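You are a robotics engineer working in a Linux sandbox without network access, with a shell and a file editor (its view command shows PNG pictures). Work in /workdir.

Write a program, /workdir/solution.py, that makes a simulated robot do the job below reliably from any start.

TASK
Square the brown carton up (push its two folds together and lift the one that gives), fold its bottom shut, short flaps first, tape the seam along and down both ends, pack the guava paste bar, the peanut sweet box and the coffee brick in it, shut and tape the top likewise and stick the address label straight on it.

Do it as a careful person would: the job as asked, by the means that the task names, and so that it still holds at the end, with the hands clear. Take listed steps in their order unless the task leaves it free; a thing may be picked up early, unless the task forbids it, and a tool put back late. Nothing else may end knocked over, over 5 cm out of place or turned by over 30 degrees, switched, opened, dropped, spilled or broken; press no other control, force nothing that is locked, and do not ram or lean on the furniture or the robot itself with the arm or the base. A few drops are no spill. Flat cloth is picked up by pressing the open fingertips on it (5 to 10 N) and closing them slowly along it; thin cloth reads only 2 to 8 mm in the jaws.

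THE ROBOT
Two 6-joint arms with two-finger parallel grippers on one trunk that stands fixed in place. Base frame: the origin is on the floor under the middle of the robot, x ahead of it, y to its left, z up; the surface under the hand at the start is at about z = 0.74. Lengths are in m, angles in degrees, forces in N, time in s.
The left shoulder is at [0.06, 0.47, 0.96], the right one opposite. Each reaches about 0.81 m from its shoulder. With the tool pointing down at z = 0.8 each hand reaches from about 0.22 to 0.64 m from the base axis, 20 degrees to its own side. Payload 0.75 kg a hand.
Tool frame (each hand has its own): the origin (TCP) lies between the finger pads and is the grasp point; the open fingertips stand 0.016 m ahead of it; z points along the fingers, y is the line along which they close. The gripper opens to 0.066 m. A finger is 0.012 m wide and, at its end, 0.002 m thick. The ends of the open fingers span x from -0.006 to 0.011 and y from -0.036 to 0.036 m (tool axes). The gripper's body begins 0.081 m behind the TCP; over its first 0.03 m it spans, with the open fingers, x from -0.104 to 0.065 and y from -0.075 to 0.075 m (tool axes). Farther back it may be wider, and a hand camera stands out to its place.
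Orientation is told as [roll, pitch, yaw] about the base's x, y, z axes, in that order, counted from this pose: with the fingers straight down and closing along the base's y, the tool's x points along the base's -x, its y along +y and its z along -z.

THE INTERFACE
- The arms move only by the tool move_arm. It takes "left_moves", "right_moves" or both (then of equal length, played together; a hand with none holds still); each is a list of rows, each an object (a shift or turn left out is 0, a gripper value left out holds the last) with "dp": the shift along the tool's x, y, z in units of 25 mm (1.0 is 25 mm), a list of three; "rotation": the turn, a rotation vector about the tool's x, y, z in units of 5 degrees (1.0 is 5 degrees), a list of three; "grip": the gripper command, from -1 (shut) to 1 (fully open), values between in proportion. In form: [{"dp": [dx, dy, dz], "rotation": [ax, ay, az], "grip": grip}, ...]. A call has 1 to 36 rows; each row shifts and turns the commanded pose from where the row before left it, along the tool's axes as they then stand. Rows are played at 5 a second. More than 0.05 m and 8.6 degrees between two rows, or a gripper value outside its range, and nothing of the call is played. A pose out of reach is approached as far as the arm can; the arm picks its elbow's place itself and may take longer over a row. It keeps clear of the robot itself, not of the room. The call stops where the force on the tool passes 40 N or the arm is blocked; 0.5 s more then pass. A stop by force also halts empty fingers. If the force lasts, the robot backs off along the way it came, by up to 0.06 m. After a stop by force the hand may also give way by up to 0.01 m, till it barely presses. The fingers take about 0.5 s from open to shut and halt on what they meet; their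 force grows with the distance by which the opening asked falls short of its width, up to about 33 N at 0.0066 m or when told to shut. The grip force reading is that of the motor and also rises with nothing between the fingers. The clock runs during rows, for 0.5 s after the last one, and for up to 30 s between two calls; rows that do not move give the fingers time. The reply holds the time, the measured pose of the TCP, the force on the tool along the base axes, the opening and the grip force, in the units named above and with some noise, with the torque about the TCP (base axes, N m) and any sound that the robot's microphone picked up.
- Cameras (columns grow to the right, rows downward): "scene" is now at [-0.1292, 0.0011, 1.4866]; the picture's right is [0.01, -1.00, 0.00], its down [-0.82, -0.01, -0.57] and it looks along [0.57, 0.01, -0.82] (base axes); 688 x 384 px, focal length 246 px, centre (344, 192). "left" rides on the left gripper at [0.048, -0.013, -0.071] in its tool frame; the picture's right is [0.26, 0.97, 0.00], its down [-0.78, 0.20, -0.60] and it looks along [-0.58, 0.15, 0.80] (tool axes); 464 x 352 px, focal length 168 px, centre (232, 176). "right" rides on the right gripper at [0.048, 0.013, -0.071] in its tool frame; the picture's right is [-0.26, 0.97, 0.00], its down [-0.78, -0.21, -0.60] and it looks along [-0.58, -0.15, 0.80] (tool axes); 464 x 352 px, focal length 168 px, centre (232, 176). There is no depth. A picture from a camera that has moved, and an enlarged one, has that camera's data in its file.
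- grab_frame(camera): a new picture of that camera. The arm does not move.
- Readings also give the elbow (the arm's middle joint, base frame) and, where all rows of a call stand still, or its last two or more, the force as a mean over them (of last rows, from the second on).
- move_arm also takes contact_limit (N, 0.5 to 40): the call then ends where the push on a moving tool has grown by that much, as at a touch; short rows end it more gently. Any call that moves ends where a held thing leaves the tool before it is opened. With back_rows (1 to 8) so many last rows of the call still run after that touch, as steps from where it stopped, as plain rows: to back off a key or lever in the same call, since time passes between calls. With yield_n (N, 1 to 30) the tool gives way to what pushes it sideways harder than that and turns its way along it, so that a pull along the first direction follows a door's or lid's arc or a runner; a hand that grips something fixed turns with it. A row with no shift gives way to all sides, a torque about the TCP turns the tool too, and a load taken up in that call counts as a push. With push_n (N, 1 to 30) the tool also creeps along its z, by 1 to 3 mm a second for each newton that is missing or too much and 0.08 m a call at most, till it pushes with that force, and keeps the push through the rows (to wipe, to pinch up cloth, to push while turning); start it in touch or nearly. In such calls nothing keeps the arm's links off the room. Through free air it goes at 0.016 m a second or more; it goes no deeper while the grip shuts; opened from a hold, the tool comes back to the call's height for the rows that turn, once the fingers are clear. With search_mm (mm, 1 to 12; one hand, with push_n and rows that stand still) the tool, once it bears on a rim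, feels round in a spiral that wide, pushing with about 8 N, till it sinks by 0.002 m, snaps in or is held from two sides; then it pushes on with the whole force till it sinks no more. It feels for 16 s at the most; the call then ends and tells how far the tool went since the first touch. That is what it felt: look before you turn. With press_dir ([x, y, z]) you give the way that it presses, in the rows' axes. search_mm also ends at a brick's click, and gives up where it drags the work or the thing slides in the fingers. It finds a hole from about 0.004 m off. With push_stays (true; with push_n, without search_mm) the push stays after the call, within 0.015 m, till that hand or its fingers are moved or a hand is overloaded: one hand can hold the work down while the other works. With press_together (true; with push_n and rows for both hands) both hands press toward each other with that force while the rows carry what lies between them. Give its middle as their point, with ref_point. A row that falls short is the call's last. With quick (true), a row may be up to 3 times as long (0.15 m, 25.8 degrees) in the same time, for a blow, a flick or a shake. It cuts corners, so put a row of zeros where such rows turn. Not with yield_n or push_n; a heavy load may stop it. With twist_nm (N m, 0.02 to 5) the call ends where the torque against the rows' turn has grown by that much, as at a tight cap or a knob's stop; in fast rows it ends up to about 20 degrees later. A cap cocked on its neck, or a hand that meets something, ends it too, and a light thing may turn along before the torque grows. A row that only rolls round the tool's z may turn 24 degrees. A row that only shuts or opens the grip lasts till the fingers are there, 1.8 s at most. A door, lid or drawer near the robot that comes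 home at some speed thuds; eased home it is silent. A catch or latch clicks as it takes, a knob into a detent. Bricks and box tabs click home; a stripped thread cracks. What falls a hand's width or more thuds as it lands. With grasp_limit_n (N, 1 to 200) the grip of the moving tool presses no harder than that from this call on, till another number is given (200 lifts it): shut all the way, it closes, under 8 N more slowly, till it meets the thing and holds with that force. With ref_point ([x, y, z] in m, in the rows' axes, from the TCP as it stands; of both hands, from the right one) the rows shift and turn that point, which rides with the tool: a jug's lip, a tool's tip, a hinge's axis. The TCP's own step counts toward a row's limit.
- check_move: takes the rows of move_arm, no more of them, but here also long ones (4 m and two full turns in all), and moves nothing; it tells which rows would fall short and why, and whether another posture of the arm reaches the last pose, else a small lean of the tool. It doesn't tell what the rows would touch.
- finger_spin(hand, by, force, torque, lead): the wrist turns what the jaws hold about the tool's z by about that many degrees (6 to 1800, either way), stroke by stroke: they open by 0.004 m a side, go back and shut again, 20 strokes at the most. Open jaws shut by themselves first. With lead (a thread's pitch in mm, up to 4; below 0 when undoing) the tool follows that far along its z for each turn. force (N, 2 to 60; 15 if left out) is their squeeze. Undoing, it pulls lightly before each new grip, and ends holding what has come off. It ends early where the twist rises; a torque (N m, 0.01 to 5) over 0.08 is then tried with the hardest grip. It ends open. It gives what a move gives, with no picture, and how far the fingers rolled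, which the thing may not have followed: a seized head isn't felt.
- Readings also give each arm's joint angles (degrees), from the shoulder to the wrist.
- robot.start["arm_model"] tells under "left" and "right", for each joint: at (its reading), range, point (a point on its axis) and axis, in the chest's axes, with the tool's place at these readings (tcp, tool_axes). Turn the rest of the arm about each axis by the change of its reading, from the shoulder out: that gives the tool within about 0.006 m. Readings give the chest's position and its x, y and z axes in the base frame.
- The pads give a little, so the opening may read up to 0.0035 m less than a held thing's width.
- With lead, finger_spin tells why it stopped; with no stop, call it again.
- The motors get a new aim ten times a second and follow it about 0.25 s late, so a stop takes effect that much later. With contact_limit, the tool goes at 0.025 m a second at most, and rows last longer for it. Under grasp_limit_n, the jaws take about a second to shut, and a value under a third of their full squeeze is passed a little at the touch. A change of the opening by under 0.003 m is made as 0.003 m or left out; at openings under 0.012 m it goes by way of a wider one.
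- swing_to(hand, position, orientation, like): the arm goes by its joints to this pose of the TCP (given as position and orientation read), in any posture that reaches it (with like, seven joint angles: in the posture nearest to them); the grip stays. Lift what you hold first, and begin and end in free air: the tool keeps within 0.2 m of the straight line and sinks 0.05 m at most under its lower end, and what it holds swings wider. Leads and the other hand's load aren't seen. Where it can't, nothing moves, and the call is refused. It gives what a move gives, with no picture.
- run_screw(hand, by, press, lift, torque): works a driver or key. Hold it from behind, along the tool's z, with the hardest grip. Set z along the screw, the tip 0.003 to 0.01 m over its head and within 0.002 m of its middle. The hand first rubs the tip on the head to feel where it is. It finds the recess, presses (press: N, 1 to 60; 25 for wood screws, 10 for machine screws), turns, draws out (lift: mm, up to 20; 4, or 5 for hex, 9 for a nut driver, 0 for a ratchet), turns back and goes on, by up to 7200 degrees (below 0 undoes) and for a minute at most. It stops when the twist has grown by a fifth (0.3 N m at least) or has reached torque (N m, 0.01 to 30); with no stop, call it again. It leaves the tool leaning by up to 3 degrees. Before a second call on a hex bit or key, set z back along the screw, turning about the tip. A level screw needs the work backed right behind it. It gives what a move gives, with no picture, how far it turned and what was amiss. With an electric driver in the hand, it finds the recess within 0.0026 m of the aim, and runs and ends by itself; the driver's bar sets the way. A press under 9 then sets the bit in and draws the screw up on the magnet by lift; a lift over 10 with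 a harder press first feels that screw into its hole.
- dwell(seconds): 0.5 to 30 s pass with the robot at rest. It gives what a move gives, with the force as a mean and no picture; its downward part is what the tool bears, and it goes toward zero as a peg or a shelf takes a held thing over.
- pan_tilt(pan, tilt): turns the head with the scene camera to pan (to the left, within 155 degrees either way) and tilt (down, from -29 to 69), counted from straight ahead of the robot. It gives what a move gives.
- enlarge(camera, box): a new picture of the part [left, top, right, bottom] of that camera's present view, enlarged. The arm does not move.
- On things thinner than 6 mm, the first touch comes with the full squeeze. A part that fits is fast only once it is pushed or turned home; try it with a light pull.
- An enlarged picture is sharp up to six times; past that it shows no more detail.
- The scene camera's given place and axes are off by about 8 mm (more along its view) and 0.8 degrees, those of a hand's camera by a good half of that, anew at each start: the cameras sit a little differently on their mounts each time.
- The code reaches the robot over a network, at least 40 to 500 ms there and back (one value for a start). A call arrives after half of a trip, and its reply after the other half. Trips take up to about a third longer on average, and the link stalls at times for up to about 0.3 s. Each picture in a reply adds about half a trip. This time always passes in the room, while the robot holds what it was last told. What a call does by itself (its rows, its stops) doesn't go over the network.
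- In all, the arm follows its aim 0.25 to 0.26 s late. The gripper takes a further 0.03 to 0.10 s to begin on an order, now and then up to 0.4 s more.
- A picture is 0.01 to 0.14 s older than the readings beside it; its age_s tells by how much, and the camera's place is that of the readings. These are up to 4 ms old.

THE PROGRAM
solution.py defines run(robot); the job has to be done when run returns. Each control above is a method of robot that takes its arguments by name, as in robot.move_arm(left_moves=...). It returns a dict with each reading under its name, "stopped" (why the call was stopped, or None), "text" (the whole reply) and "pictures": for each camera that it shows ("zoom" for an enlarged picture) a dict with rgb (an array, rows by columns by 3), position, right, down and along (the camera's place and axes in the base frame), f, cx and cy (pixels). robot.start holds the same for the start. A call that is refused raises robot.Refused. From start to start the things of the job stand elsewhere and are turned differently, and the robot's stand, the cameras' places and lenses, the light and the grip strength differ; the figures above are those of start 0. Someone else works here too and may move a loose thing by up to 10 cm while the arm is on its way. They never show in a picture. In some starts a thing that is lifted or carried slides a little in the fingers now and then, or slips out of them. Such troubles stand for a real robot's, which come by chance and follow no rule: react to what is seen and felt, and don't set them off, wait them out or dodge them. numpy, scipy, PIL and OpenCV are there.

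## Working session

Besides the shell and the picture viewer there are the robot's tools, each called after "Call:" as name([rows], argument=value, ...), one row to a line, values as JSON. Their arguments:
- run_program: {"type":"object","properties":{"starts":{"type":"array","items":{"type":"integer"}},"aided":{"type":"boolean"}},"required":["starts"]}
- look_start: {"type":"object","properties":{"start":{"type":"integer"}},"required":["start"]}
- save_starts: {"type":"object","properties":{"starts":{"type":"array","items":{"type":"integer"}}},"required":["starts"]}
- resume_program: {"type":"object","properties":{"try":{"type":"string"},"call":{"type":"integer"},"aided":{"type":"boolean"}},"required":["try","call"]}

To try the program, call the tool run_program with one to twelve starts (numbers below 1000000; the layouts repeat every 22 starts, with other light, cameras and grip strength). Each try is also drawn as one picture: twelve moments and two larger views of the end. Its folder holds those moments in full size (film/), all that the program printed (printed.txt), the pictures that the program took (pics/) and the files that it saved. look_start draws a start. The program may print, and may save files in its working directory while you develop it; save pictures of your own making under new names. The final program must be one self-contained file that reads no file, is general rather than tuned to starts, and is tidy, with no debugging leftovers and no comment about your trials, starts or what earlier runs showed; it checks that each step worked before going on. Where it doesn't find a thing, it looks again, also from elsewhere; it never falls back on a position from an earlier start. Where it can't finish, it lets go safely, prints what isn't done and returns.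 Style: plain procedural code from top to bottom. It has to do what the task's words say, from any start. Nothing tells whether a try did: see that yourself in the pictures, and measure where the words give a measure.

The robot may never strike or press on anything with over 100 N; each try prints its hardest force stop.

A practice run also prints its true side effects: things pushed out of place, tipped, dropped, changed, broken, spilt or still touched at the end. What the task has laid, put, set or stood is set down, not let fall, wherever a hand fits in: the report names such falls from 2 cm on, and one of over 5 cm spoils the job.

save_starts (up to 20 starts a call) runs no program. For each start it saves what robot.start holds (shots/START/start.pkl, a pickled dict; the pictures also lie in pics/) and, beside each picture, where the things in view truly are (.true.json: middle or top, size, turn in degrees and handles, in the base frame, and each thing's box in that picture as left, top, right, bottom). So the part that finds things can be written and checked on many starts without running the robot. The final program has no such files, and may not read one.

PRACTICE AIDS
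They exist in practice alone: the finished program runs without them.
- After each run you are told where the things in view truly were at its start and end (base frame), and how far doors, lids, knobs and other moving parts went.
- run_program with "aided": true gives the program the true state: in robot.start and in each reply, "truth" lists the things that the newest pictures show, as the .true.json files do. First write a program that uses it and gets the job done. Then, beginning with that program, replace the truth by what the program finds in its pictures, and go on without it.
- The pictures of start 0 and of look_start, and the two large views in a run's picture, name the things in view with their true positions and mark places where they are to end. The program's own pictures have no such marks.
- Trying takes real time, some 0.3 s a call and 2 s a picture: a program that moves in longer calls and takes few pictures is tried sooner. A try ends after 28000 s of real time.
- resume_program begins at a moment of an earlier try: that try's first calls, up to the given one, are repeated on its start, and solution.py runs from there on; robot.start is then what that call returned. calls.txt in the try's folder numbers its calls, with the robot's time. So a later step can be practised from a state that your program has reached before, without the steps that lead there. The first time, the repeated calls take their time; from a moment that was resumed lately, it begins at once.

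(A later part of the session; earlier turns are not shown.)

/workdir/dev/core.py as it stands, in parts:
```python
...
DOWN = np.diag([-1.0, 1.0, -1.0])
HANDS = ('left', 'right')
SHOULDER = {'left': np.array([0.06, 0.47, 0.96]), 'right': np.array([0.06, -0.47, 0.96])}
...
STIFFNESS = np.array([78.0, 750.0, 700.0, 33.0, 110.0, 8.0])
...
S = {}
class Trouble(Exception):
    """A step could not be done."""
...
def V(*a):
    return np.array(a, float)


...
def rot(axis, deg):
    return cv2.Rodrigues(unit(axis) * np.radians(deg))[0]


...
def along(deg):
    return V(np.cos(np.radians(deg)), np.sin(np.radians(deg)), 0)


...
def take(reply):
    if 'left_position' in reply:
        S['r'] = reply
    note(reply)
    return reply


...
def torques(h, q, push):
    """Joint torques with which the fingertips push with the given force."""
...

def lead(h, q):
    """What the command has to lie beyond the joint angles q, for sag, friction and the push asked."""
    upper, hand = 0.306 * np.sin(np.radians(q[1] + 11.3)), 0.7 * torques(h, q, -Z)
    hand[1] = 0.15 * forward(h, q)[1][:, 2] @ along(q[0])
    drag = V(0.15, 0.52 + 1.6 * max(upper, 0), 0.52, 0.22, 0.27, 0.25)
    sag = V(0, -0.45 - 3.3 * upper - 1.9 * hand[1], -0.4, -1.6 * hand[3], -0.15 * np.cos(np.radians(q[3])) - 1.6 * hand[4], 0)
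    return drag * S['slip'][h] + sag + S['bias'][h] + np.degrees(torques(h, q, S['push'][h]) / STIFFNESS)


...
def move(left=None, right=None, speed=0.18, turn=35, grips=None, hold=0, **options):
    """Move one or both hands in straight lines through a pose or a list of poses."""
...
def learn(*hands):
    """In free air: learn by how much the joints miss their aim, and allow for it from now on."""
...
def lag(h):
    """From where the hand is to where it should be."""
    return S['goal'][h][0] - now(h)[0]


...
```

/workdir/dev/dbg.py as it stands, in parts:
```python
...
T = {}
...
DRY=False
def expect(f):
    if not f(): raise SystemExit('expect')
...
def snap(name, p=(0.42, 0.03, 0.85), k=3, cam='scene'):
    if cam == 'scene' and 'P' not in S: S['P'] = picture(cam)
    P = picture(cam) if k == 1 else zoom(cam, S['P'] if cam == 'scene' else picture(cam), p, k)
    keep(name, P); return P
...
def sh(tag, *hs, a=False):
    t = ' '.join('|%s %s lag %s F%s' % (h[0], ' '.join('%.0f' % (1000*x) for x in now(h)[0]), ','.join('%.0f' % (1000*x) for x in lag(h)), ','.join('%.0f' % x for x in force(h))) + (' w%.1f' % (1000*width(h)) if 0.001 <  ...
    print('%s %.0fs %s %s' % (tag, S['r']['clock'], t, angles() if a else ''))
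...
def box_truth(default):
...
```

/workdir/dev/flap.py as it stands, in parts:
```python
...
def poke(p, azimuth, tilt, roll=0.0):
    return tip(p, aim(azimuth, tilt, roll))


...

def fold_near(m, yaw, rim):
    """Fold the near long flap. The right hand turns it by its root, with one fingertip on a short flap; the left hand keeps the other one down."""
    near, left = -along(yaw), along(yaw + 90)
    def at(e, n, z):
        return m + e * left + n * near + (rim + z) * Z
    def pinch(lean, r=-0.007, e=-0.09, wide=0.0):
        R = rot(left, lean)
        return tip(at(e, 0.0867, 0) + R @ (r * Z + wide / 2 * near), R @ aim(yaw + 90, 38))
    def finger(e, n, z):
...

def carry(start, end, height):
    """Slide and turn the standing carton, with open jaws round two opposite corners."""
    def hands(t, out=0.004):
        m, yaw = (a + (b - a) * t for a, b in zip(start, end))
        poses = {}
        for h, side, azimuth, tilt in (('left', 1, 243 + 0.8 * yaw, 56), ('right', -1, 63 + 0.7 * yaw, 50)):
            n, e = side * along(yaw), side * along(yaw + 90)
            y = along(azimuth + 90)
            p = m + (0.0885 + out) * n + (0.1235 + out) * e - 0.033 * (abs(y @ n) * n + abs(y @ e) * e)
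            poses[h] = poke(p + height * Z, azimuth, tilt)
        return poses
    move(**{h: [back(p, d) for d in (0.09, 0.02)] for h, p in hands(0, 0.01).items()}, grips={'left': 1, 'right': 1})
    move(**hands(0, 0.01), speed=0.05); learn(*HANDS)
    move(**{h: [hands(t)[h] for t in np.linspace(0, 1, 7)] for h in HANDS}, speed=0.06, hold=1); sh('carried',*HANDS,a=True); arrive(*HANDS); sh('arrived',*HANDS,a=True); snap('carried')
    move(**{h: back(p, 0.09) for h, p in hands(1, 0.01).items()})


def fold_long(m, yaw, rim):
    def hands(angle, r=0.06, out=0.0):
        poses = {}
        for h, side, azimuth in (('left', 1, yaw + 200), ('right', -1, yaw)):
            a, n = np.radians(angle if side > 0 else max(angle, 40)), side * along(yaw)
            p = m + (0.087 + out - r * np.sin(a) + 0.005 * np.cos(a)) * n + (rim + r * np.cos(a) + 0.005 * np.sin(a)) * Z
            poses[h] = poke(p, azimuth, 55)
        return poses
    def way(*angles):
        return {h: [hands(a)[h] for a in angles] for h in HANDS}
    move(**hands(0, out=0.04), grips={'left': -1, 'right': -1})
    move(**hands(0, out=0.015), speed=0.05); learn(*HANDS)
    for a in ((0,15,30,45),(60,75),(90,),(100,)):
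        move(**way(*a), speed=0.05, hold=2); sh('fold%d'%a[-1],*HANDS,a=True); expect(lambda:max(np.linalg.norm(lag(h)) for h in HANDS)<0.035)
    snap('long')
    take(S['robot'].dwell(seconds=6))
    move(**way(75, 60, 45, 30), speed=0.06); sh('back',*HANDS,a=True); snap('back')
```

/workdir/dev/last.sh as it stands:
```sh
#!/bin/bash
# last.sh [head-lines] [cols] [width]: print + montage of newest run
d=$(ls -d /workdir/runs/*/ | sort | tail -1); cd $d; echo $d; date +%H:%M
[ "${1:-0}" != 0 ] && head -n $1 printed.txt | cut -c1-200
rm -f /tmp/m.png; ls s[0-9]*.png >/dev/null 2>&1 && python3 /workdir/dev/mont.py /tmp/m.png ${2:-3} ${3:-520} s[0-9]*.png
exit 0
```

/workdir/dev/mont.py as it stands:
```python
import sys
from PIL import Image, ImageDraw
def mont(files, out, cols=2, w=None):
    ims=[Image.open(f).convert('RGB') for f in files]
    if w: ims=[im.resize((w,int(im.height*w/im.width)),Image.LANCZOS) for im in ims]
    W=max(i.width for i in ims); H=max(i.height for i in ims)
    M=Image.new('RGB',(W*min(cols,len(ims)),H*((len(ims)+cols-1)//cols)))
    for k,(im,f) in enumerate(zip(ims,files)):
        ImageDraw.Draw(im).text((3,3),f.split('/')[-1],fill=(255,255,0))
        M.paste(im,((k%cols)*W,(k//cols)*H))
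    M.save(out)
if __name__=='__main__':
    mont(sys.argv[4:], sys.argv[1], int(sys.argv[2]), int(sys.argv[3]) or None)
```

Call:
resume_program(try="040_start5", call=40, aided=true)

```text
start 5: the program ran to its end; ended at 129 s after 30 calls; force stops 0; side effects: none; picture: runs/053_start5/film.png
truly, at the start (base frame, m): brown carton middle [0.386, 0.149, 0.742], turned -90.0 degrees; guava paste bar middle [0.328, 0.419, 0.759], turned 126.0 degrees; brown carton inside top [0.342, 0.149, 0.828], turned -90.0 degrees; peanut sweet box middle [0.555, 0.333, 0.759], turned -58.0 degrees; coffee brick middle [0.679, 0.294, 0.761], turned -110.0 degrees; address label middle [0.41, -0.486, 0.815], turned -89.0 degrees; brown carton left wall middle [0.386, 0.184, 0.749], turned to 2.0 degrees (shut 90.0, open 0.0); brown carton left top flap middle [0.476, 0.185, 0.749], turned to 0.0 degrees (shut 90.0, open 0.0); brown carton left bottom flap middle [0.296, 0.184, 0.749], turned to 0.0 degrees (shut 90.0, open 0.0); brown carton back bottom flap middle [0.293, -0.021, 0.752], turned to 0.0 degrees (shut 90.0, open 0.0); brown carton front top flap middle [0.48, 0.149, 0.742], turned to 0.0 degrees (shut 90.0, open 0.0); brown carton back wall middle [0.387, -0.021, 0.752], turned to 178.0 degrees (shut 90.0, open 0.0); brown carton front bottom flap middle [0.293, 0.148, 0.742], turned to 0.0 degrees (shut 90.0, open 0.0); brown carton back top flap middle [0.481, -0.02, 0.752], turned to 0.0 degrees (shut 90.0, open 0.0)
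truly, at the end (base frame, m): brown carton middle [0.406, -0.009, 0.876], turned -108.0 degrees; guava paste bar middle [0.328, 0.419, 0.759], turned 126.0 degrees; brown carton inside top [0.489, -0.037, 0.921], turned -108.0 degrees; peanut sweet box middle [0.555, 0.333, 0.759], turned -58.0 degrees; coffee brick middle [0.679, 0.294, 0.761], turned -110.0 degrees; address label middle [0.41, -0.486, 0.815], turned -89.0 degrees; brown carton right bottom flap middle [0.464, -0.11, 0.926], turned to 86.9 degrees (shut 90.0, open 0.0); brown carton right wall middle [0.451, -0.151, 0.876], turned to 91.2 degrees (shut 90.0, open 0.0); brown carton left bottom flap middle [0.515, 0.04, 0.929], turned to 82.2 degrees (shut 90.0, open 0.0); brown carton front bottom flap middle [0.425, -0.016, 0.966], turned to 26.6 degrees (shut 90.0, open 0.0); brown carton back bottom flap middle [0.571, -0.061, 0.97], turned to 1.4 degrees (shut 90.0, open 0.0); brown carton left wall middle [0.528, 0.08, 0.876], turned to 91.2 degrees (shut 90.0, open 0.0); brown carton right top flap middle [0.451, -0.151, 0.787], turned to -0.1 degrees (shut 90.0, open 0.0); brown carton back wall middle [0.572, -0.061, 0.876], turned to 88.8 degrees (shut 90.0, open 0.0); red tape gun middle [0.495, -0.309, 0.769], turned -5.0 degrees; brown carton left top flap middle [0.528, 0.08, 0.787], turned to 0.0 degrees (shut 90.0, open 0.0)
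truly, parts that move: brown carton left wall turns from 90 (shut) to 0 (open) degrees: 2 at the start, 2 to 92 on the way, 91.2 at the end; brown carton left top flap turns from 90 (shut) to 0 (open) degrees: 0 at the start, 0 to 0 on the way, 0 at the end; brown carton left bottom flap turns from 90 (shut) to 0 (open) degrees: 0 at the start, 0 to 138.6 on the way, 82.2 at the end; brown carton back bottom flap turns from 90 (shut) to 0 (open) degrees: 0 at the start, 0 to 1.5 on the way, 1.4 at the end; brown carton front top flap turns from 90 (shut) to 0 (open) degrees: 0 at the start, -2 to 3.9 on the way, -2 at the end; brown carton back wall turns from 90 (shut) to 0 (open) degrees: 178 at the start, 88 to 178 on the way, 88.8 at the end; brown carton front bottom flap turns from 90 (shut) to 0 (open) degrees: 0 at the start, 0 to 50.6 on the way, 26.6 at the end; brown carton back top flap turns from 90 (shut) to 0 (open) degrees: 0 at the start, -2.5 to 3.1 on the way, 1.9 at the end
short 94s |l 430 87 909 lag 1,3,-5 F1,-6,9 |r 425 -95 902 lag 3,-3,2 F1,8,4 bbf=2 fbf=1 lbf=139 rbf=137 ftf=1 lw=91 rw=91 br[341, -6, 876] -91.0
first 101s |l 440 74 927 lag 4,0,1 F1,0,4 |r 339 -107 933 lag -0,1,-1 F0,-0,6 w53.1 bbf=2 fbf=1 lbf=102 rbf=96 ftf=1 lw=90 rw=90 br[342, -3, 876] -91.0
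pinch 104s |r 337 -106 930 lag 2,0,1 F-2,-3,6 w2.6 bbf=1 lbf=103 rbf=92 btf=1 lw=90 rw=90 br[345, -4, 876] -90.0
lean45 110s |r 351 -109 932 lag -6,4,-1 F-6,-4,5 w6.6 bbf=1 fbf=34 lbf=107 rbf=101 lw=88 rw=88 in[432, -1, 924] -88.0
lean60 111s |r 354 -110 932 lag -5,4,-0 F-6,-3,5 w3.3 bbf=1 fbf=50 lbf=108 rbf=101 lw=88 rw=88 br[343, -5, 882] -88.0
taken 115s |l 391 36 990 lag -3,-1,-2 F-7,6,-1 |r 355 -110 932 lag -6,4,-1 F-5,-3,5 w3.3 bbf=1 fbf=51 lbf=102 rbf=101 lw=88 rw=88 in[432, -2, 925] -88.0
open 117s |l 390 34 991 lag -1,2,-3 F-5,4,0 |r 343 -108 940 lag -1,2,3 F10,5,-4 w29.4 bbf=1 fbf=32 lbf=83 rbf=88 btf=2 lw=91 rw=91 br[360, -2, 878] -99.0
out 119s |l 390 34 991 lag -2,1,-3 F-5,4,0 |r 344 -168 947 lag 1,2,1 F8,4,-3 w29.0 bbf=1 fbf=29 lbf=83 rbf=87 btf=2 lw=91 rw=91 br[363, -5, 876] -101.0
down 123s |l 414 37 942 lag -2,-2,-2 F-6,4,7 bbf=1 fbf=28 lbf=82 rbf=87 ftf=-2 lw=91 rw=91 in[490, -37, 921] -108.0
free 129s  bbf=1 fbf=27 lbf=82 rbf=87 lw=91 rw=91 in[489, -37, 921] -108.0
[ 0.4885 -0.0358  0.74  ] -18.0
```

```bash
cd /workdir; cat runs/045_start5/printed.txt | cut -c1-220; cat runs/043_start5/printed.txt | cut -c1-220 | tail -8; cd dev; ./last.sh 0 3 520
```

```text
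carried 227s |l 357 114 916 lag -5,-3,-2 F6,0,-2 |r 506 -148 913 lag -14,28,3 F-3,-7,1 lbf=84 rbf=83 lw=88 rw=88 br[379, -74, 876] -31.0
  stop: row 2 (right hand): the arm was blocked (hand on something outside)
arrived 229s |l 354 116 915 lag 0,0,0 F-2,3,-1 |r 511 -141 915 lag 0,0,0 F-5,-2,-0 lbf=84 rbf=83 lw=88 rw=88 br[381, -71, 876] -29.0
[0.3942 0.0177 0.74  ] 57.0
fold25 237s |l 448 99 991 lag -14,-13,1 F12,-1,-0 |r 357 -42 1008 lag -6,-7,-17 F-6,-10,3 bbf=9 fbf=14 lbf=84 rbf=82 btf=2 lw=89 rw=89 in[407, 21, 922] -30.0
fold35 238s |l 446 96 985 lag -18,-19,2 F8,3,1 |r 364 -33 1007 lag -7,-7,-20 F-5,-9,4 bbf=11 fbf=22 lbf=84 rbf=82 btf=2 lw=90 rw=90 in[408, 20, 921] -30.0
fold45 240s |l 449 96 981 lag -25,-25,-0 F5,7,4 |r 369 -28 1003 lag -8,-6,-22 F-6,-11,6 bbf=17 fbf=24 lbf=85 rbf=83 btf=6 lw=90 rw=90 in[411, 25, 921] -30.0
ABORT SystemExit('expect') [('main', 438), ('fold_long', 429), ('expect', 322)]
fold45 121s |l 494 100 982 lag -41,-40,-1 F6,12,4 |r 416 -64 979 lag -10,14,2 F-11,-19,4 bbf=6 fbf=7 lbf=73 rbf=68 btf=4 lw=90 rw=90 in[449, 22, 921] -24.0
  stop: row 5 (left hand): the arm was blocked (hand on something outside)
fold75 122s |l 511 112 966 lag 0,0,0 F0,1,-2 |r 428 -58 953 lag 0,0,0 F5,4,-4 bbf=4 fbf=3 lbf=73 rbf=68 btf=1 lw=90 rw=90 in[458, 36, 921] -26.0
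  stop: row 9 (left hand): the arm was blocked (hand on something outside)
fold90 124s |l 520 117 966 lag 0,0,0 F-1,0,0 |r 436 -52 958 lag 0,0,0 F4,2,-0 bbf=3 fbf=3 lbf=73 rbf=68 btf=2 ftf=-1 lw=90 rw=90 in[463, 43, 921] -26.0
  stop: row 10 (left hand): the arm was blocked (hand on something outside)
fold97 127s |l 523 119 961 lag 0,0,0 F-5,3,-0 |r 437 -50 946 lag 0,0,0 F-1,-1,-1 bbf=3 fbf=2 lbf=73 rbf=68 btf=2 lw=90 rw=90 in[464, 45, 921] -26.0
ABORT SystemExit('too many stops') [('main', 438), ('fold_long', 432), ('move', 236), ('play', 207), ('said', 326)]
/workdir/runs/053_start5/
04:22
```

View /workdir/runs/053_start5/s01_taken.png

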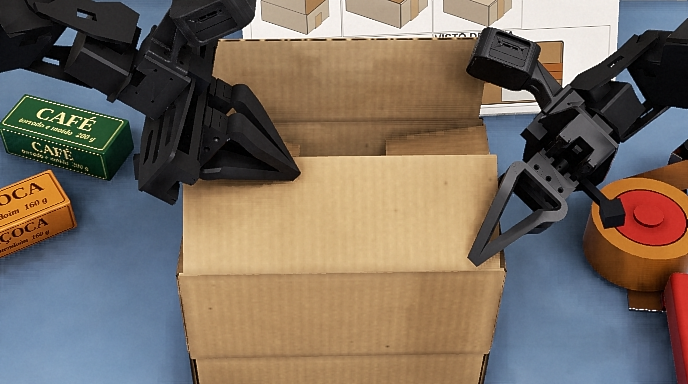

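```bash
cd /workdir; cut -c1-150 runs/045_start5/calls.txt | tail -22; echo; cut -c1-120 runs/053_start5/calls.txt | tail -34
```

```text
70 164.0 s move_arm
71 189.6 s dwell
72 189.7 s grab_frame
73 192.5 s move_arm
74 218.1 s dwell
75 218.1 s grab_frame
76 219.5 s move_arm
77 219.5 s grab_frame
78 221.4 s move_arm
79 222.6 s move_arm
80 226.8 s move_arm
81 227.8 s move_arm
82 229.2 s move_arm
83 229.3 s grab_frame
84 229.4 s enlarge
85 230.8 s move_arm
86 230.9 s grab_frame
87 233.0 s move_arm
88 234.2 s move_arm
89 236.7 s move_arm
90 238.1 s move_arm
91 239.7 s move_arm

37 69.0 s move_arm
38 70.4 s move_arm
39 72.0 s move_arm
40 72.1 s enlarge
41 76.0 s swing_to
42 80.2 s swing_to
43 81.3 s move_arm
44 82.5 s move_arm
45 84.7 s move_arm
46 87.0 s move_arm
47 94.4 s move_arm
48 95.8 s move_arm
49 95.8 s grab_frame
50 97.0 s move_arm
51 98.2 s move_arm
52 100.0 s move_arm
53 101.3 s move_arm
54 104.3 s move_arm
55 106.3 s move_arm
56 107.9 s move_arm
57 109.5 s move_arm
58 111.1 s move_arm
59 113.8 s move_arm
60 115.2 s move_arm
61 115.2 s grab_frame
62 115.3 s enlarge
63 117.0 s move_arm
64 118.9 s move_arm
65 123.1 s move_arm
66 125.3 s move_arm
67 125.4 s enlarge
68 129.0 s move_arm
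69 129.1 s enlarge
70 129.2 s grab_frame
```

```bash
cd /workdir/dev
cat > e18.py <<'E'
def main(robot):
    m,yaw=box_truth((V(0.394,0.018,0.74),57)); rim=0.187
    def hands(af,an,out=0.0,r=0.072):
        poses = {}
        for h, side, angle in (('left', 1, af), ('right', -1, an)):
            a, n = np.radians(angle), side * along(yaw)
            p = m + (0.087 + out - r * np.sin(a) + 0.005 * np.cos(a)) * n + (rim + r * np.cos(a) + 0.005 * np.sin(a)) * Z
            poses[h] = poke(p, -side*88 if side<0 else -100, 55)
        return poses
    def push(f,af,an):
        return {h: f*(-side*along(yaw)*np.cos(np.radians(a))-Z*np.sin(np.radians(a))) for h,side,a in (('left',1,af),('right',-1,an))}
    move(**{h:(S['goal'][h][0]+0.06*Z,S['goal'][h][1]) for h in HANDS})
    move(**hands(0,0,0.04), grips={'left': -1, 'right': -1})
    move(**hands(0,0,0.015), speed=0.05); learn(*HANDS); move(**hands(0,0,0.008), speed=0.05); sh('free',*HANDS)
    af=an=0
    for f in (2,4,6,9,12,15,18,21):
        move(**hands(af+3,an+3), push=push(f,af,an), speed=0.02, hold=5); sh('f%d'%f,*HANDS,a=True)
        if DRY: continue
        m,yaw=box_truth((m,yaw)); af,an=T['back bottom flap']['now'],T['front bottom flap']['now']
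        if min(af,an)>45: break
    snap('x',m+rim*Z,4)
E
cat core.py dbg.py flap.py e18.py > ../solution.py; python3 dry.py
```

```text
main 484 r m=-8 q=[ 63  42  16   0 124  63] q5min=124 dq4=0
main 485 r m=-8 q=[ 63  39  16  -1 122  57] q5min=38 dq4=11
```

Call:
resume_program(try="045_start5", call=86, aided=true)

```text
start 5: the program ran to its end; ended at 254 s after 23 calls; force stops 0; side effects: yd carton back bottom is still touched; yd carton front bottom is still touched; picture: runs/054_start5/film.png
truly, at the start (base frame, m): brown carton middle [0.386, 0.149, 0.742], turned -90.0 degrees; guava paste bar middle [0.328, 0.419, 0.759], turned 126.0 degrees; brown carton inside top [0.342, 0.149, 0.828], turned -90.0 degrees; peanut sweet box middle [0.555, 0.333, 0.759], turned -58.0 degrees; coffee brick middle [0.679, 0.294, 0.761], turned -110.0 degrees; address label middle [0.41, -0.486, 0.815], turned -89.0 degrees; brown carton left wall middle [0.386, 0.184, 0.749], turned to 2.0 degrees (shut 90.0, open 0.0); brown carton left top flap middle [0.476, 0.185, 0.749], turned to 0.0 degrees (shut 90.0, open 0.0); brown carton left bottom flap middle [0.296, 0.184, 0.749], turned to 0.0 degrees (shut 90.0, open 0.0); brown carton back bottom flap middle [0.293, -0.021, 0.752], turned to 0.0 degrees (shut 90.0, open 0.0); brown carton front top flap middle [0.48, 0.149, 0.742], turned to 0.0 degrees (shut 90.0, open 0.0); brown carton back wall middle [0.387, -0.021, 0.752], turned to 178.0 degrees (shut 90.0, open 0.0); brown carton front bottom flap middle [0.293, 0.148, 0.742], turned to 0.0 degrees (shut 90.0, open 0.0); brown carton back top flap middle [0.481, -0.02, 0.752], turned to 0.0 degrees (shut 90.0, open 0.0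)
truly, at the end (base frame, m): brown carton middle [0.349, -0.102, 0.876], turned -22.0 degrees; guava paste bar middle [0.328, 0.419, 0.759], turned 126.0 degrees; brown carton inside top [0.381, -0.021, 0.921], turned -22.0 degrees; peanut sweet box middle [0.555, 0.333, 0.759], turned -58.0 degrees; coffee brick middle [0.679, 0.294, 0.761], turned -110.0 degrees; address label middle [0.41, -0.486, 0.815], turned -89.0 degrees; brown carton back bottom flap middle [0.404, 0.034, 0.961], turned to 38.4 degrees (shut 90.0, open 0.0); brown carton front bottom flap middle [0.358, -0.078, 0.962], turned to 36.3 degrees (shut 90.0, open 0.0); brown carton right bottom flap middle [0.454, -0.051, 0.926], turned to 86.2 degrees (shut 90.0, open 0.0); brown carton left bottom flap middle [0.308, 0.008, 0.926], turned to 86.2 degrees (shut 90.0, open 0.0); brown carton back wall middle [0.414, 0.059, 0.876], turned to 90.1 degrees (shut 90.0, open 0.0); brown carton right wall middle [0.494, -0.067, 0.876], turned to 89.9 degrees (shut 90.0, open 0.0); brown carton left wall middle [0.268, 0.025, 0.876], turned to 89.9 degrees (shut 90.0, open 0.0); brown carton back top flap middle [0.414, 0.06, 0.783], turned to -0.7 degrees (shut 90.0, open 0.0); brown carton front top flap middle [0.349, -0.101, 0.783], turned to 1.6 degrees (shut 90.0, open 0.0); brown carton right top flap middle [0.494, -0.067, 0.787], turned to -0.1 degrees (shut 90.0, open 0.0)
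truly, parts that move: brown carton left wall turns from 90 (shut) to 0 (open) degrees: 2 at the start, 2 to 90.4 on the way, 89.9 at the end; brown carton left top flap turns from 90 (shut) to 0 (open) degrees: 0 at the start, 0 to 0 on the way, -0 at the end; brown carton left bottom flap turns from 90 (shut) to 0 (open) degrees: 0 at the start, 0 to 86.2 on the way, 86.2 at the end; brown carton back bottom flap turns from 90 (shut) to 0 (open) degrees: 0 at the start, -0.9 to 38.4 on the way, 38.4 at the end; brown carton front top flap turns from 90 (shut) to 0 (open) degrees: 0 at the start, 0 to 4.6 on the way, 1.6 at the end; brown carton back wall turns from 90 (shut) to 0 (open) degrees: 178 at the start, 89.6 to 178 on the way, 90.1 at the end; brown carton front bottom flap turns from 90 (shut) to 0 (open) degrees: 0 at the start, -0.8 to 36.3 on the way, 36.3 at the end; brown carton back top flap turns from 90 (shut) to 0 (open) degrees: 0 at the start, -0.7 to 0.3 on the way, -0.7 at the end
free 236s |l 450 114 1008 lag 1,-0,0 F6,-3,-2 |r 339 -79 1008 lag 0,-0,0 F-6,-3,1 
f2 238s |l 442 102 1009 lag 3,3,-1 F5,-0,-3 |r 346 -69 1008 lag -1,0,-0 F-5,-5,-0 bbf=1 fbf=2 lbf=84 rbf=82 lw=88 rw=88 in[396, 18, 921] -33.0
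f4 240s |l 443 96 1015 lag 3,7,-7 F-5,6,-0 |r 351 -66 1007 lag -1,-1,1 F-4,-4,-1 bbf=4 fbf=4 lbf=84 rbf=82 lw=88 rw=88 in[399, 19, 921] -33.0
f6 242s |l 441 92 1014 lag 5,10,-7 F-8,8,1 |r 354 -62 1008 lag -1,-0,-0 F-6,-6,0 bbf=7 fbf=7 lbf=84 rbf=82 lw=88 rw=88 in[400, 19, 921] -34.0
f9 244s |l 438 84 1014 lag 8,13,-6 F-4,7,0 |r 357 -59 1008 lag -2,-1,0 F-6,-6,0 bbf=12 fbf=11 lbf=84 rbf=83 lw=89 rw=89 in[402, 17, 921] -35.0
f12 246s |l 434 72 1012 lag 12,16,-5 F1,6,1 |r 360 -57 1008 lag -1,-1,-1 F-5,-8,2 bbf=17 fbf=16 lbf=84 rbf=83 ftf=1 lw=90 rw=90 in[401, 11, 921] -36.0
f15 249s |l 424 58 1010 lag 18,20,-4 F-3,11,0 |r 363 -59 1006 lag -3,1,-0 F-7,-7,0 bbf=22 fbf=22 lbf=84 rbf=83 ftf=1 lw=90 rw=90 in[398, 1, 921] -35.0
f18 251s |l 416 44 1007 lag 19,19,-4 F4,7,3 |r 364 -62 1003 lag -2,1,-0 F-4,-6,5 bbf=27 fbf=27 lbf=84 rbf=84 ftf=5 lw=90 rw=90 in[395, -8, 921] -33.0
f21 254s |l 388 21 999 lag 38,30,2 F6,4,4 |r 366 -68 997 lag -2,2,3 F1,-2,3 bbf=38 fbf=36 lbf=86 rbf=86 ftf=2 lw=90 rw=90 in[381, -21, 921] -22.0
```

```bash
cd /workdir/dev
cp flap.py flap_pinch_old.py
python3 - <<'E'
s=open('flap.py').read()
a=s.index('def fold_near'); b=s.index('def carry'); c=s.index('def fold_long')
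new='''def fold_long(m, yaw, rim):
    """Fold both long flaps in at once."""
    def hands(angle, out=0.0):
        poses = {}
        for h, side, azimuth in (('left', 1, -100), ('right', -1, 88)):
            a, n = np.radians(angle), side * along(yaw)
            r = np.interp(angle, (45, 90), (0.07, 0.06))
            poses[h] = poke(m + (0.087 + out - r * np.sin(a) + 0.005 * np.cos(a)) * n + (rim + r * np.cos(a) + 0.005 * np.sin(a)) * Z, azimuth, 55)
        return poses
    def way(*angles):
        return {h: [hands(a)[h] for a in angles] for h in HANDS}
    def push(f, a):
        return {h: -f * (side * np.cos(np.radians(a)) * along(yaw) + np.sin(np.radians(a)) * Z) for h, side in zip(HANDS, (1, -1))}
    move(**hands(0, 0.04), grips=dict.fromkeys(HANDS, -1))
    move(**hands(0, 0.015), speed=0.05)
    learn(*HANDS)
    for a in ((0, 15), (30,), (45,), (60, 75), (92,)):
        move(**way(*a), speed=0.05, hold=2, push=push(3 + a[-1] / 30, a[-1])); sh('fold%d'%a[-1],*HANDS,a=True); expect(lambda:max(np.linalg.norm(lag(h)) for h in HANDS)<0.035)
    snap('long',m+rim*Z,4)
    take(S['robot'].dwell(seconds=6))
    move(**way(75, 60, 45, 30), speed=0.06, push=push(0, 0)); sh('back',*HANDS,a=True); snap('back',m+rim*Z,4)
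'''
open('flap.py','w').write(s[:a]+s[b:c]+new)
E
cat > e18.py <<'E'
def main(robot):
    m,yaw=box_truth((V(0.394,0.018,0.74),57)); rim=0.187
    move(**{h:(S['goal'][h][0]+0.06*Z,S['goal'][h][1]) for h in HANDS})
    fold_long(m,yaw,rim)
E
cat core.py dbg.py flap.py e18.py > ../solution.py
```

```text
(no output)
```

Call:
resume_program(try="045_start5", call=86, aided=true)

```text
start 5: the program ran to its end; ended at 239 s after 7 calls; force stops 0; side effects: yd carton back bottom is still touched; yd carton front bottom is still touched; picture: runs/055_start5/film.png
truly, at the start (base frame, m): brown carton middle [0.386, 0.149, 0.742], turned -90.0 degrees; guava paste bar middle [0.328, 0.419, 0.759], turned 126.0 degrees; brown carton inside top [0.342, 0.149, 0.828], turned -90.0 degrees; peanut sweet box middle [0.555, 0.333, 0.759], turned -58.0 degrees; coffee brick middle [0.679, 0.294, 0.761], turned -110.0 degrees; address label middle [0.41, -0.486, 0.815], turned -89.0 degrees; brown carton left wall middle [0.386, 0.184, 0.749], turned to 2.0 degrees (shut 90.0, open 0.0); brown carton left top flap middle [0.476, 0.185, 0.749], turned to 0.0 degrees (shut 90.0, open 0.0); brown carton left bottom flap middle [0.296, 0.184, 0.749], turned to 0.0 degrees (shut 90.0, open 0.0); brown carton back bottom flap middle [0.293, -0.021, 0.752], turned to 0.0 degrees (shut 90.0, open 0.0); brown carton front top flap middle [0.48, 0.149, 0.742], turned to 0.0 degrees (shut 90.0, open 0.0); brown carton back wall middle [0.387, -0.021, 0.752], turned to 178.0 degrees (shut 90.0, open 0.0); brown carton front bottom flap middle [0.293, 0.148, 0.742], turned to 0.0 degrees (shut 90.0, open 0.0); brown carton back top flap middle [0.481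, -0.02, 0.752], turned to 0.0 degrees (shut 90.0, open 0.0)
truly, at the end (base frame, m): brown carton middle [0.363, -0.046, 0.876], turned -32.0 degrees; guava paste bar middle [0.328, 0.419, 0.759], turned 126.0 degrees; brown carton inside top [0.409, 0.027, 0.921], turned -32.0 degrees; peanut sweet box middle [0.555, 0.333, 0.759], turned -58.0 degrees; coffee brick middle [0.679, 0.294, 0.761], turned -110.0 degrees; address label middle [0.41, -0.486, 0.815], turned -89.0 degrees; brown carton back bottom flap middle [0.449, 0.088, 0.967], turned to 19.5 degrees (shut 90.0, open 0.0); brown carton front bottom flap middle [0.373, -0.03, 0.966], turned to 25.0 degrees (shut 90.0, open 0.0); brown carton back wall middle [0.456, 0.1, 0.876], turned to 90.4 degrees (shut 90.0, open 0.0); brown carton right bottom flap middle [0.477, -0.015, 0.928], turned to 83.2 degrees (shut 90.0, open 0.0); brown carton left bottom flap middle [0.343, 0.069, 0.927], turned to 84.6 degrees (shut 90.0, open 0.0); brown carton right wall middle [0.513, -0.038, 0.876], turned to 89.6 degrees (shut 90.0, open 0.0); brown carton left wall middle [0.306, 0.092, 0.876], turned to 89.6 degrees (shut 90.0, open 0.0); brown carton back top flap middle [0.452, 0.094, 0.782], turned to 8.9 degrees (shut 90.0, open 0.0); brown carton front top flap middle [0.361, -0.048, 0.783], turned to -3.1 degrees (shut 90.0, open 0.0); brown carton right top flap middle [0.512, -0.038, 0.786], turned to -0.1 degrees (shut 90.0, open 0.0)
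truly, parts that move: brown carton left wall turns from 90 (shut) to 0 (open) degrees: 2 at the start, 2 to 89.6 on the way, 89.6 at the end; brown carton left top flap turns from 90 (shut) to 0 (open) degrees: 0 at the start, 0 to 0 on the way, -0 at the end; brown carton left bottom flap turns from 90 (shut) to 0 (open) degrees: 0 at the start, 0 to 84.6 on the way, 84.6 at the end; brown carton back bottom flap turns from 90 (shut) to 0 (open) degrees: 0 at the start, -0.9 to 19.5 on the way, 19.5 at the end; brown carton front top flap turns from 90 (shut) to 0 (open) degrees: 0 at the start, -3.1 to 0.8 on the way, -3.1 at the end; brown carton back wall turns from 90 (shut) to 0 (open) degrees: 178 at the start, 90.4 to 178 on the way, 90.4 at the end; brown carton front bottom flap turns from 90 (shut) to 0 (open) degrees: 0 at the start, -0.8 to 25 on the way, 25 at the end; brown carton back top flap turns from 90 (shut) to 0 (open) degrees: 0 at the start, 0 to 8.9 on the way, 8.9 at the end
fold15 237s |l 439 94 1006 lag -3,-2,-1 F6,-1,-2 |r 354 -58 1004 lag -0,1,1 F-8,-7,1 bbf=8 fbf=10 lbf=84 rbf=82 lw=89 rw=89 in[400, 18, 921] -32.0
fold30 238s |l 436 85 1002 lag -9,-7,-3 F7,4,2 |r 362 -44 999 lag 1,1,-0 F-7,-10,3 bbf=16 fbf=22 lbf=84 rbf=82 btf=1 lw=90 rw=90 in[402, 17, 921] -32.0
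fold45 239s |l 448 90 989 lag -29,-25,-0 F4,11,5 |r 371 -31 993 lag 0,2,-4 F-9,-14,7 bbf=19 fbf=25 lbf=85 rbf=83 btf=9 ftf=-3 lw=90 rw=90 in[409, 27, 921] -32.0
ABORT SystemExit('expect') [('main', 448), ('fold_long', 441), ('expect', 322)]
```

```bash
cd /workdir/dev
python3 - <<'E'
s=open('core.py').read()
s=s.replace('''def lead(h, q):''','''def give(h, d):
    """How far the fingertips yield along d for each newton."""
    return np.sum(torques(h, S['q'][h], d) ** 2 / STIFFNESS)


def lead(h, q):''')
open('core.py','w').write(s)
s=open('flap.py').read()
c=s.index('def fold_long')
new='''def fold_long(m, yaw, rim):
    """Fold both long flaps in at once, pushing as hard as it takes."""
    def normal(h, angle):
        return rot(along(yaw + 90), -SIDE[h] * angle) @ (-SIDE[h] * along(yaw))
    def hands(angle, out=0.0):
        poses = {}
        for h, azimuth in (('left', -100), ('right', 88)):
            r = np.interp(angle, (45, 90), (0.073, 0.062)) * (rot(along(yaw + 90), -SIDE[h] * angle) @ Z)
            poses[h] = poke(m + SIDE[h] * 0.087 * along(yaw) + rim * Z + r - (0.005 + out) * normal(h, angle), azimuth, 55)
        return poses
    move(**hands(0, 0.04), grips=dict.fromkeys(HANDS, -1))
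    move(**hands(0, 0.015), speed=0.05)
    learn(*HANDS)
    f = 4
    for angle in (12, 22, 30, 38, 48, 60, 75, 90):
        for _ in range(4):
            move(**hands(angle), speed=0.03, hold=1, push={h: f * normal(h, angle) for h in HANDS}); sh('fold%d f%.0f'%(angle,f),*HANDS,a=True)
            short = sum(lag(h) @ normal(h, angle) for h in HANDS)
            f = np.clip(f + np.clip(short / sum(give(h, normal(h, angle)) for h in HANDS), -3, 4), 3, 20)
            if short < 0.012:
                break
        else:
            raise Trouble('the long flaps are stuck')
    snap('long',m+rim*Z,4)
    take(S['robot'].dwell(seconds=6))
    move(**{h: [hands(a)[h] for a in (75, 60, 45, 30)] for h in HANDS}, speed=0.06, push=dict.fromkeys(HANDS, 0 * Z)); sh('back',*HANDS,a=True); snap('back',m+rim*Z,4)
'''
open('flap.py','w').write(s[:c]+new)
E
sed -i "s/^HANDS = ('left', 'right')/HANDS = ('left', 'right')\nSIDE = {'left': 1, 'right': -1}/" core.py
cat core.py dbg.py flap.py e18.py > ../solution.py; python3 dry.py
```

```text
main 458 r m=-8 q=[ 63  42  16   0 124  63] q5min=124 dq4=0
fold_long 440 r m=-8 q=[ 63  39  16  -1 122  57] q5min=38 dq4=11
```

Call:
resume_program(try="045_start5", call=86, aided=true)

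```text
start 5: the program ran to its end; ended at 257 s after 18 calls; force stops 0; side effects: none; picture: runs/056_start5/film.png
truly, at the start (base frame, m): brown carton middle [0.386, 0.149, 0.742], turned -90.0 degrees; guava paste bar middle [0.328, 0.419, 0.759], turned 126.0 degrees; brown carton inside top [0.342, 0.149, 0.828], turned -90.0 degrees; peanut sweet box middle [0.555, 0.333, 0.759], turned -58.0 degrees; coffee brick middle [0.679, 0.294, 0.761], turned -110.0 degrees; address label middle [0.41, -0.486, 0.815], turned -89.0 degrees; brown carton left wall middle [0.386, 0.184, 0.749], turned to 2.0 degrees (shut 90.0, open 0.0); brown carton left top flap middle [0.476, 0.185, 0.749], turned to 0.0 degrees (shut 90.0, open 0.0); brown carton left bottom flap middle [0.296, 0.184, 0.749], turned to 0.0 degrees (shut 90.0, open 0.0); brown carton back bottom flap middle [0.293, -0.021, 0.752], turned to 0.0 degrees (shut 90.0, open 0.0); brown carton front top flap middle [0.48, 0.149, 0.742], turned to 0.0 degrees (shut 90.0, open 0.0); brown carton back wall middle [0.387, -0.021, 0.752], turned to 178.0 degrees (shut 90.0, open 0.0); brown carton front bottom flap middle [0.293, 0.148, 0.742], turned to 0.0 degrees (shut 90.0, open 0.0); brown carton back top flap middle [0.481, -0.02, 0.752], turned to 0.0 degrees (shut 90.0, open 0.0)
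truly, at the end (base frame, m): brown carton middle [0.349, -0.066, 0.876], turned -27.0 degrees; guava paste bar middle [0.328, 0.419, 0.759], turned 126.0 degrees; peanut sweet box middle [0.555, 0.333, 0.759], turned -58.0 degrees; coffee brick middle [0.679, 0.294, 0.761], turned -110.0 degrees; address label middle [0.41, -0.486, 0.815], turned -89.0 degrees; brown carton front bottom flap middle [0.365, -0.036, 0.954], turned to 52.0 degrees (shut 90.0, open 0.0); brown carton back bottom flap middle [0.413, 0.059, 0.954], turned to 50.7 degrees (shut 90.0, open 0.0); brown carton right bottom flap middle [0.459, -0.024, 0.925], turned to 87.5 degrees (shut 90.0, open 0.0); brown carton back wall middle [0.429, 0.089, 0.876], turned to 90.3 degrees (shut 90.0, open 0.0); brown carton left bottom flap middle [0.319, 0.047, 0.925], turned to 87.6 degrees (shut 90.0, open 0.0); brown carton right wall middle [0.497, -0.044, 0.876], turned to 89.7 degrees (shut 90.0, open 0.0); brown carton left wall middle [0.28, 0.067, 0.876], turned to 89.7 degrees (shut 90.0, open 0.0); brown carton back top flap middle [0.428, 0.088, 0.783], turned to 1.1 degrees (shut 90.0, open 0.0); brown carton front top flap middle [0.349, -0.065, 0.783], turned to 0.9 degrees (shut 90.0, open 0.0); brown carton right top flap middle [0.497, -0.044, 0.787], turned to -0.1 degrees (shut 90.0, open 0.0); brown carton left top flap middle [0.28, 0.067, 0.787], turned to -0.0 degrees (shut 90.0, open 0.0)
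truly, parts that move: brown carton left wall turns from 90 (shut) to 0 (open) degrees: 2 at the start, 2 to 89.9 on the way, 89.7 at the end; brown carton left top flap turns from 90 (shut) to 0 (open) degrees: 0 at the start, 0 to 0 on the way, -0 at the end; brown carton left bottom flap turns from 90 (shut) to 0 (open) degrees: 0 at the start, 0 to 89.7 on the way, 87.6 at the end; brown carton back bottom flap turns from 90 (shut) to 0 (open) degrees: 0 at the start, -0.9 to 88.1 on the way, 50.7 at the end; brown carton front top flap turns from 90 (shut) to 0 (open) degrees: 0 at the start, -2.5 to 1.6 on the way, 0.9 at the end; brown carton back wall turns from 90 (shut) to 0 (open) degrees: 178 at the start, 90.1 to 178 on the way, 90.3 at the end; brown carton front bottom flap turns from 90 (shut) to 0 (open) degrees: 0 at the start, -0.8 to 89.8 on the way, 52 at the end; brown carton back top flap turns from 90 (shut) to 0 (open) degrees: 0 at the start, 0 to 4.5 on the way, 1.1 at the end
fold12 f4 237s |l 437 94 1010 lag 1,1,-1 F6,-1,-2 |r 354 -61 1008 lag -2,2,0 F-7,-6,0 bbf=8 fbf=9 lbf=84 rbf=82 lw=89 rw=89 in[397, 18, 921] -33.0
fold22 f4 238s |l 436 88 1009 lag -4,-3,-3 F10,1,-0 |r 361 -52 1006 lag -2,4,-1 F-6,-9,1 bbf=12 fbf=16 lbf=84 rbf=82 btf=1 lw=89 rw=89 in[398, 18, 921] -33.0
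fold30 f6 239s |l 432 82 1004 lag -6,-6,-3 F4,7,2 |r 367 -44 1002 lag -3,3,-1 F-8,-12,3 bbf=18 fbf=23 lbf=84 rbf=83 btf=2 lw=90 rw=90 in[399, 19, 921] -33.0
fold38 f9 241s |l 437 83 997 lag -15,-14,-0 F3,12,5 |r 371 -36 1001 lag -2,3,-4 F-10,-15,8 bbf=20 fbf=26 lbf=85 rbf=83 btf=4 ftf=-2 lw=90 rw=90 in[401, 23, 921] -33.0
fold38 f13 242s |l 432 79 995 lag -11,-10,1 F4,11,5 |r 371 -35 999 lag -3,2,-3 F-9,-11,8 bbf=24 fbf=28 lbf=85 rbf=84 btf=3 ftf=-1 lw=90 rw=90 in[400, 21, 921] -33.0
fold48 f17 243s |l 404 52 983 lag 12,9,5 F7,3,6 |r 375 -27 982 lag -2,1,6 F-6,-9,3 bbf=44 fbf=51 lbf=88 rbf=87 ftf=2 lw=90 rw=90 in[388, 9, 921] -27.0
fold60 f14 244s |l 400 46 973 lag 13,9,2 F5,-1,8 |r 378 -20 972 lag -1,0,2 F-5,-4,4 bbf=56 fbf=60 lbf=88 rbf=88 ftf=2 lw=90 rw=90 in[388, 9, 921] -27.0
fold75 f11 246s |l 396 42 958 lag 14,9,0 F0,-3,9 |r 380 -15 959 lag -0,-1,-1 F-1,-1,6 bbf=71 fbf=72 lbf=89 rbf=89 ftf=1 lw=90 rw=90 in[388, 9, 921] -27.0
fold90 f10 248s |l 411 54 941 lag -1,-3,-0 F4,-1,9 |r 377 -18 938 lag 3,3,3 F0,-0,6 bbf=86 fbf=88 lbf=90 rbf=90 btf=2 lw=90 rw=90 in[388, 11, 921] -27.0
back 256s |l 427 79 1003 lag -1,-2,-1 F2,-2,-5 |r 364 -43 1002 lag 0,2,0 F5,6,-2 bbf=51 fbf=52 lbf=88 rbf=88 btf=1 lw=90 rw=90 in[389, 11, 921] -27.0
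```

```bash
cd /workdir/dev
tail -3 ../runs/056_start5/calls.txt; ls ../runs/01[3-6]*/s*.png; ls ../runs/00[1-4]*/s*.png ../runs/00[1-4]*/*.png | head -40
```

```text
102 254.3 s dwell
103 256.4 s move_arm
104 256.5 s enlarge
../runs/013_start5/s01_a.png
../runs/013_start5/s02_down.png
../runs/013_start5/s03_up.png
../runs/013_start5/s04_up.png
../runs/013_start5/s05_up.png
../runs/013_start5/s06_held.png
../runs/013_start5/s07_work.png
../runs/013_start5/s08_held.png
../runs/014_start5/s01_a.png
../runs/014_start5/s02_down.png
../runs/014_start5/s03_up.png
../runs/014_start5/s04_up.png
../runs/014_start5/s05_up.png
../runs/014_start5/s06_work.png
../runs/014_start5/s07_held.png
../runs/015_start5/s01_on.png
../runs/015_start5/s02_run.png
../runs/015_start5/s03_lift.png
../runs/015_start5/s04_lean.png
../runs/015_start5/s05_lean.png
../runs/015_start5/s06_lean.png
../runs/015_start5/s07_away.png
../runs/016_start5/s01_run.png
../runs/016_start5/s02_lift.png
../runs/016_start5/s03_run.png
../runs/016_start5/s04_lift.png
../runs/016_start5/s05_run.png
../runs/016_start5/s06_lift.png
../runs/002_start0/film.png
../runs/003_start0/film.png
../runs/004_start0/film.pngls: cannot access '../runs/00[1-4]*/s*.png': No such file or directory
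```

```bash
cd /workdir; python3 dev/mont.py /tmp/m.png 2 688 runs/014_start5/s01_a.png runs/014_start5/s06_work.png runs/015_start5/s01_on.png runs/015_start5/s05_lean.png; ls runs/00[1-4]*/pics | head -30
```

```text
runs/002_start0/pics:
000_left.json
000_left.png
000_right.json
000_right.png
000_scene.json
000_scene.png
007_scene.json
007_scene.png
008_zoom.json
008_zoom.png
009_zoom.json
009_zoom.png
010_zoom.json
010_zoom.png
011_zoom.json
011_zoom.png
012_zoom.json
012_zoom.png
014_zoom.json
014_zoom.png
017_zoom.json
017_zoom.png
019_zoom.json
019_zoom.png
022_zoom.json
022_zoom.png
024_zoom.json
024_zoom.png
```

View /tmp/m.png

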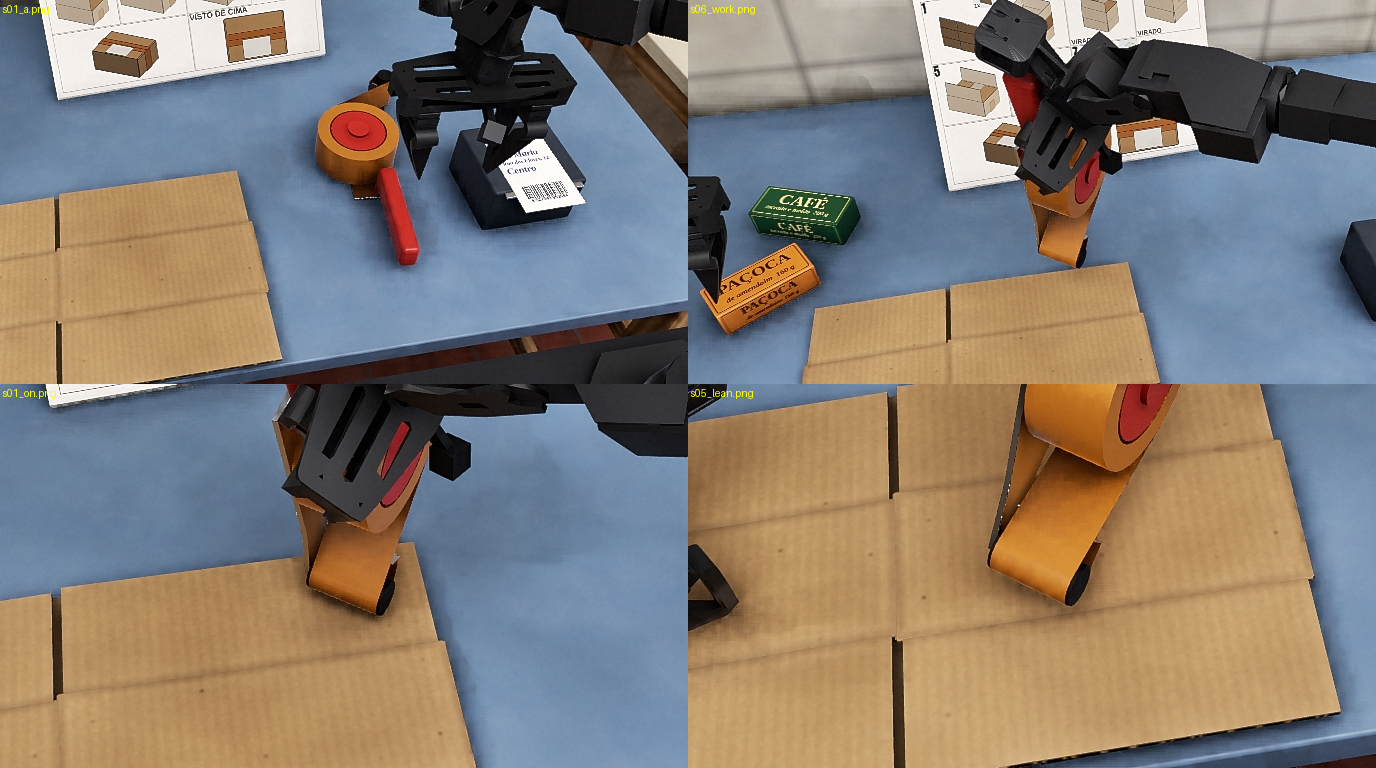

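```bash
cd /workdir; python3 dev/mont.py /tmp/m.png 3 560 runs/002_start0/pics/00[89]_zoom.png runs/002_start0/pics/01[0-2]_zoom.png runs/002_start0/pics/014_zoom.png
```

```text
(no output)
```

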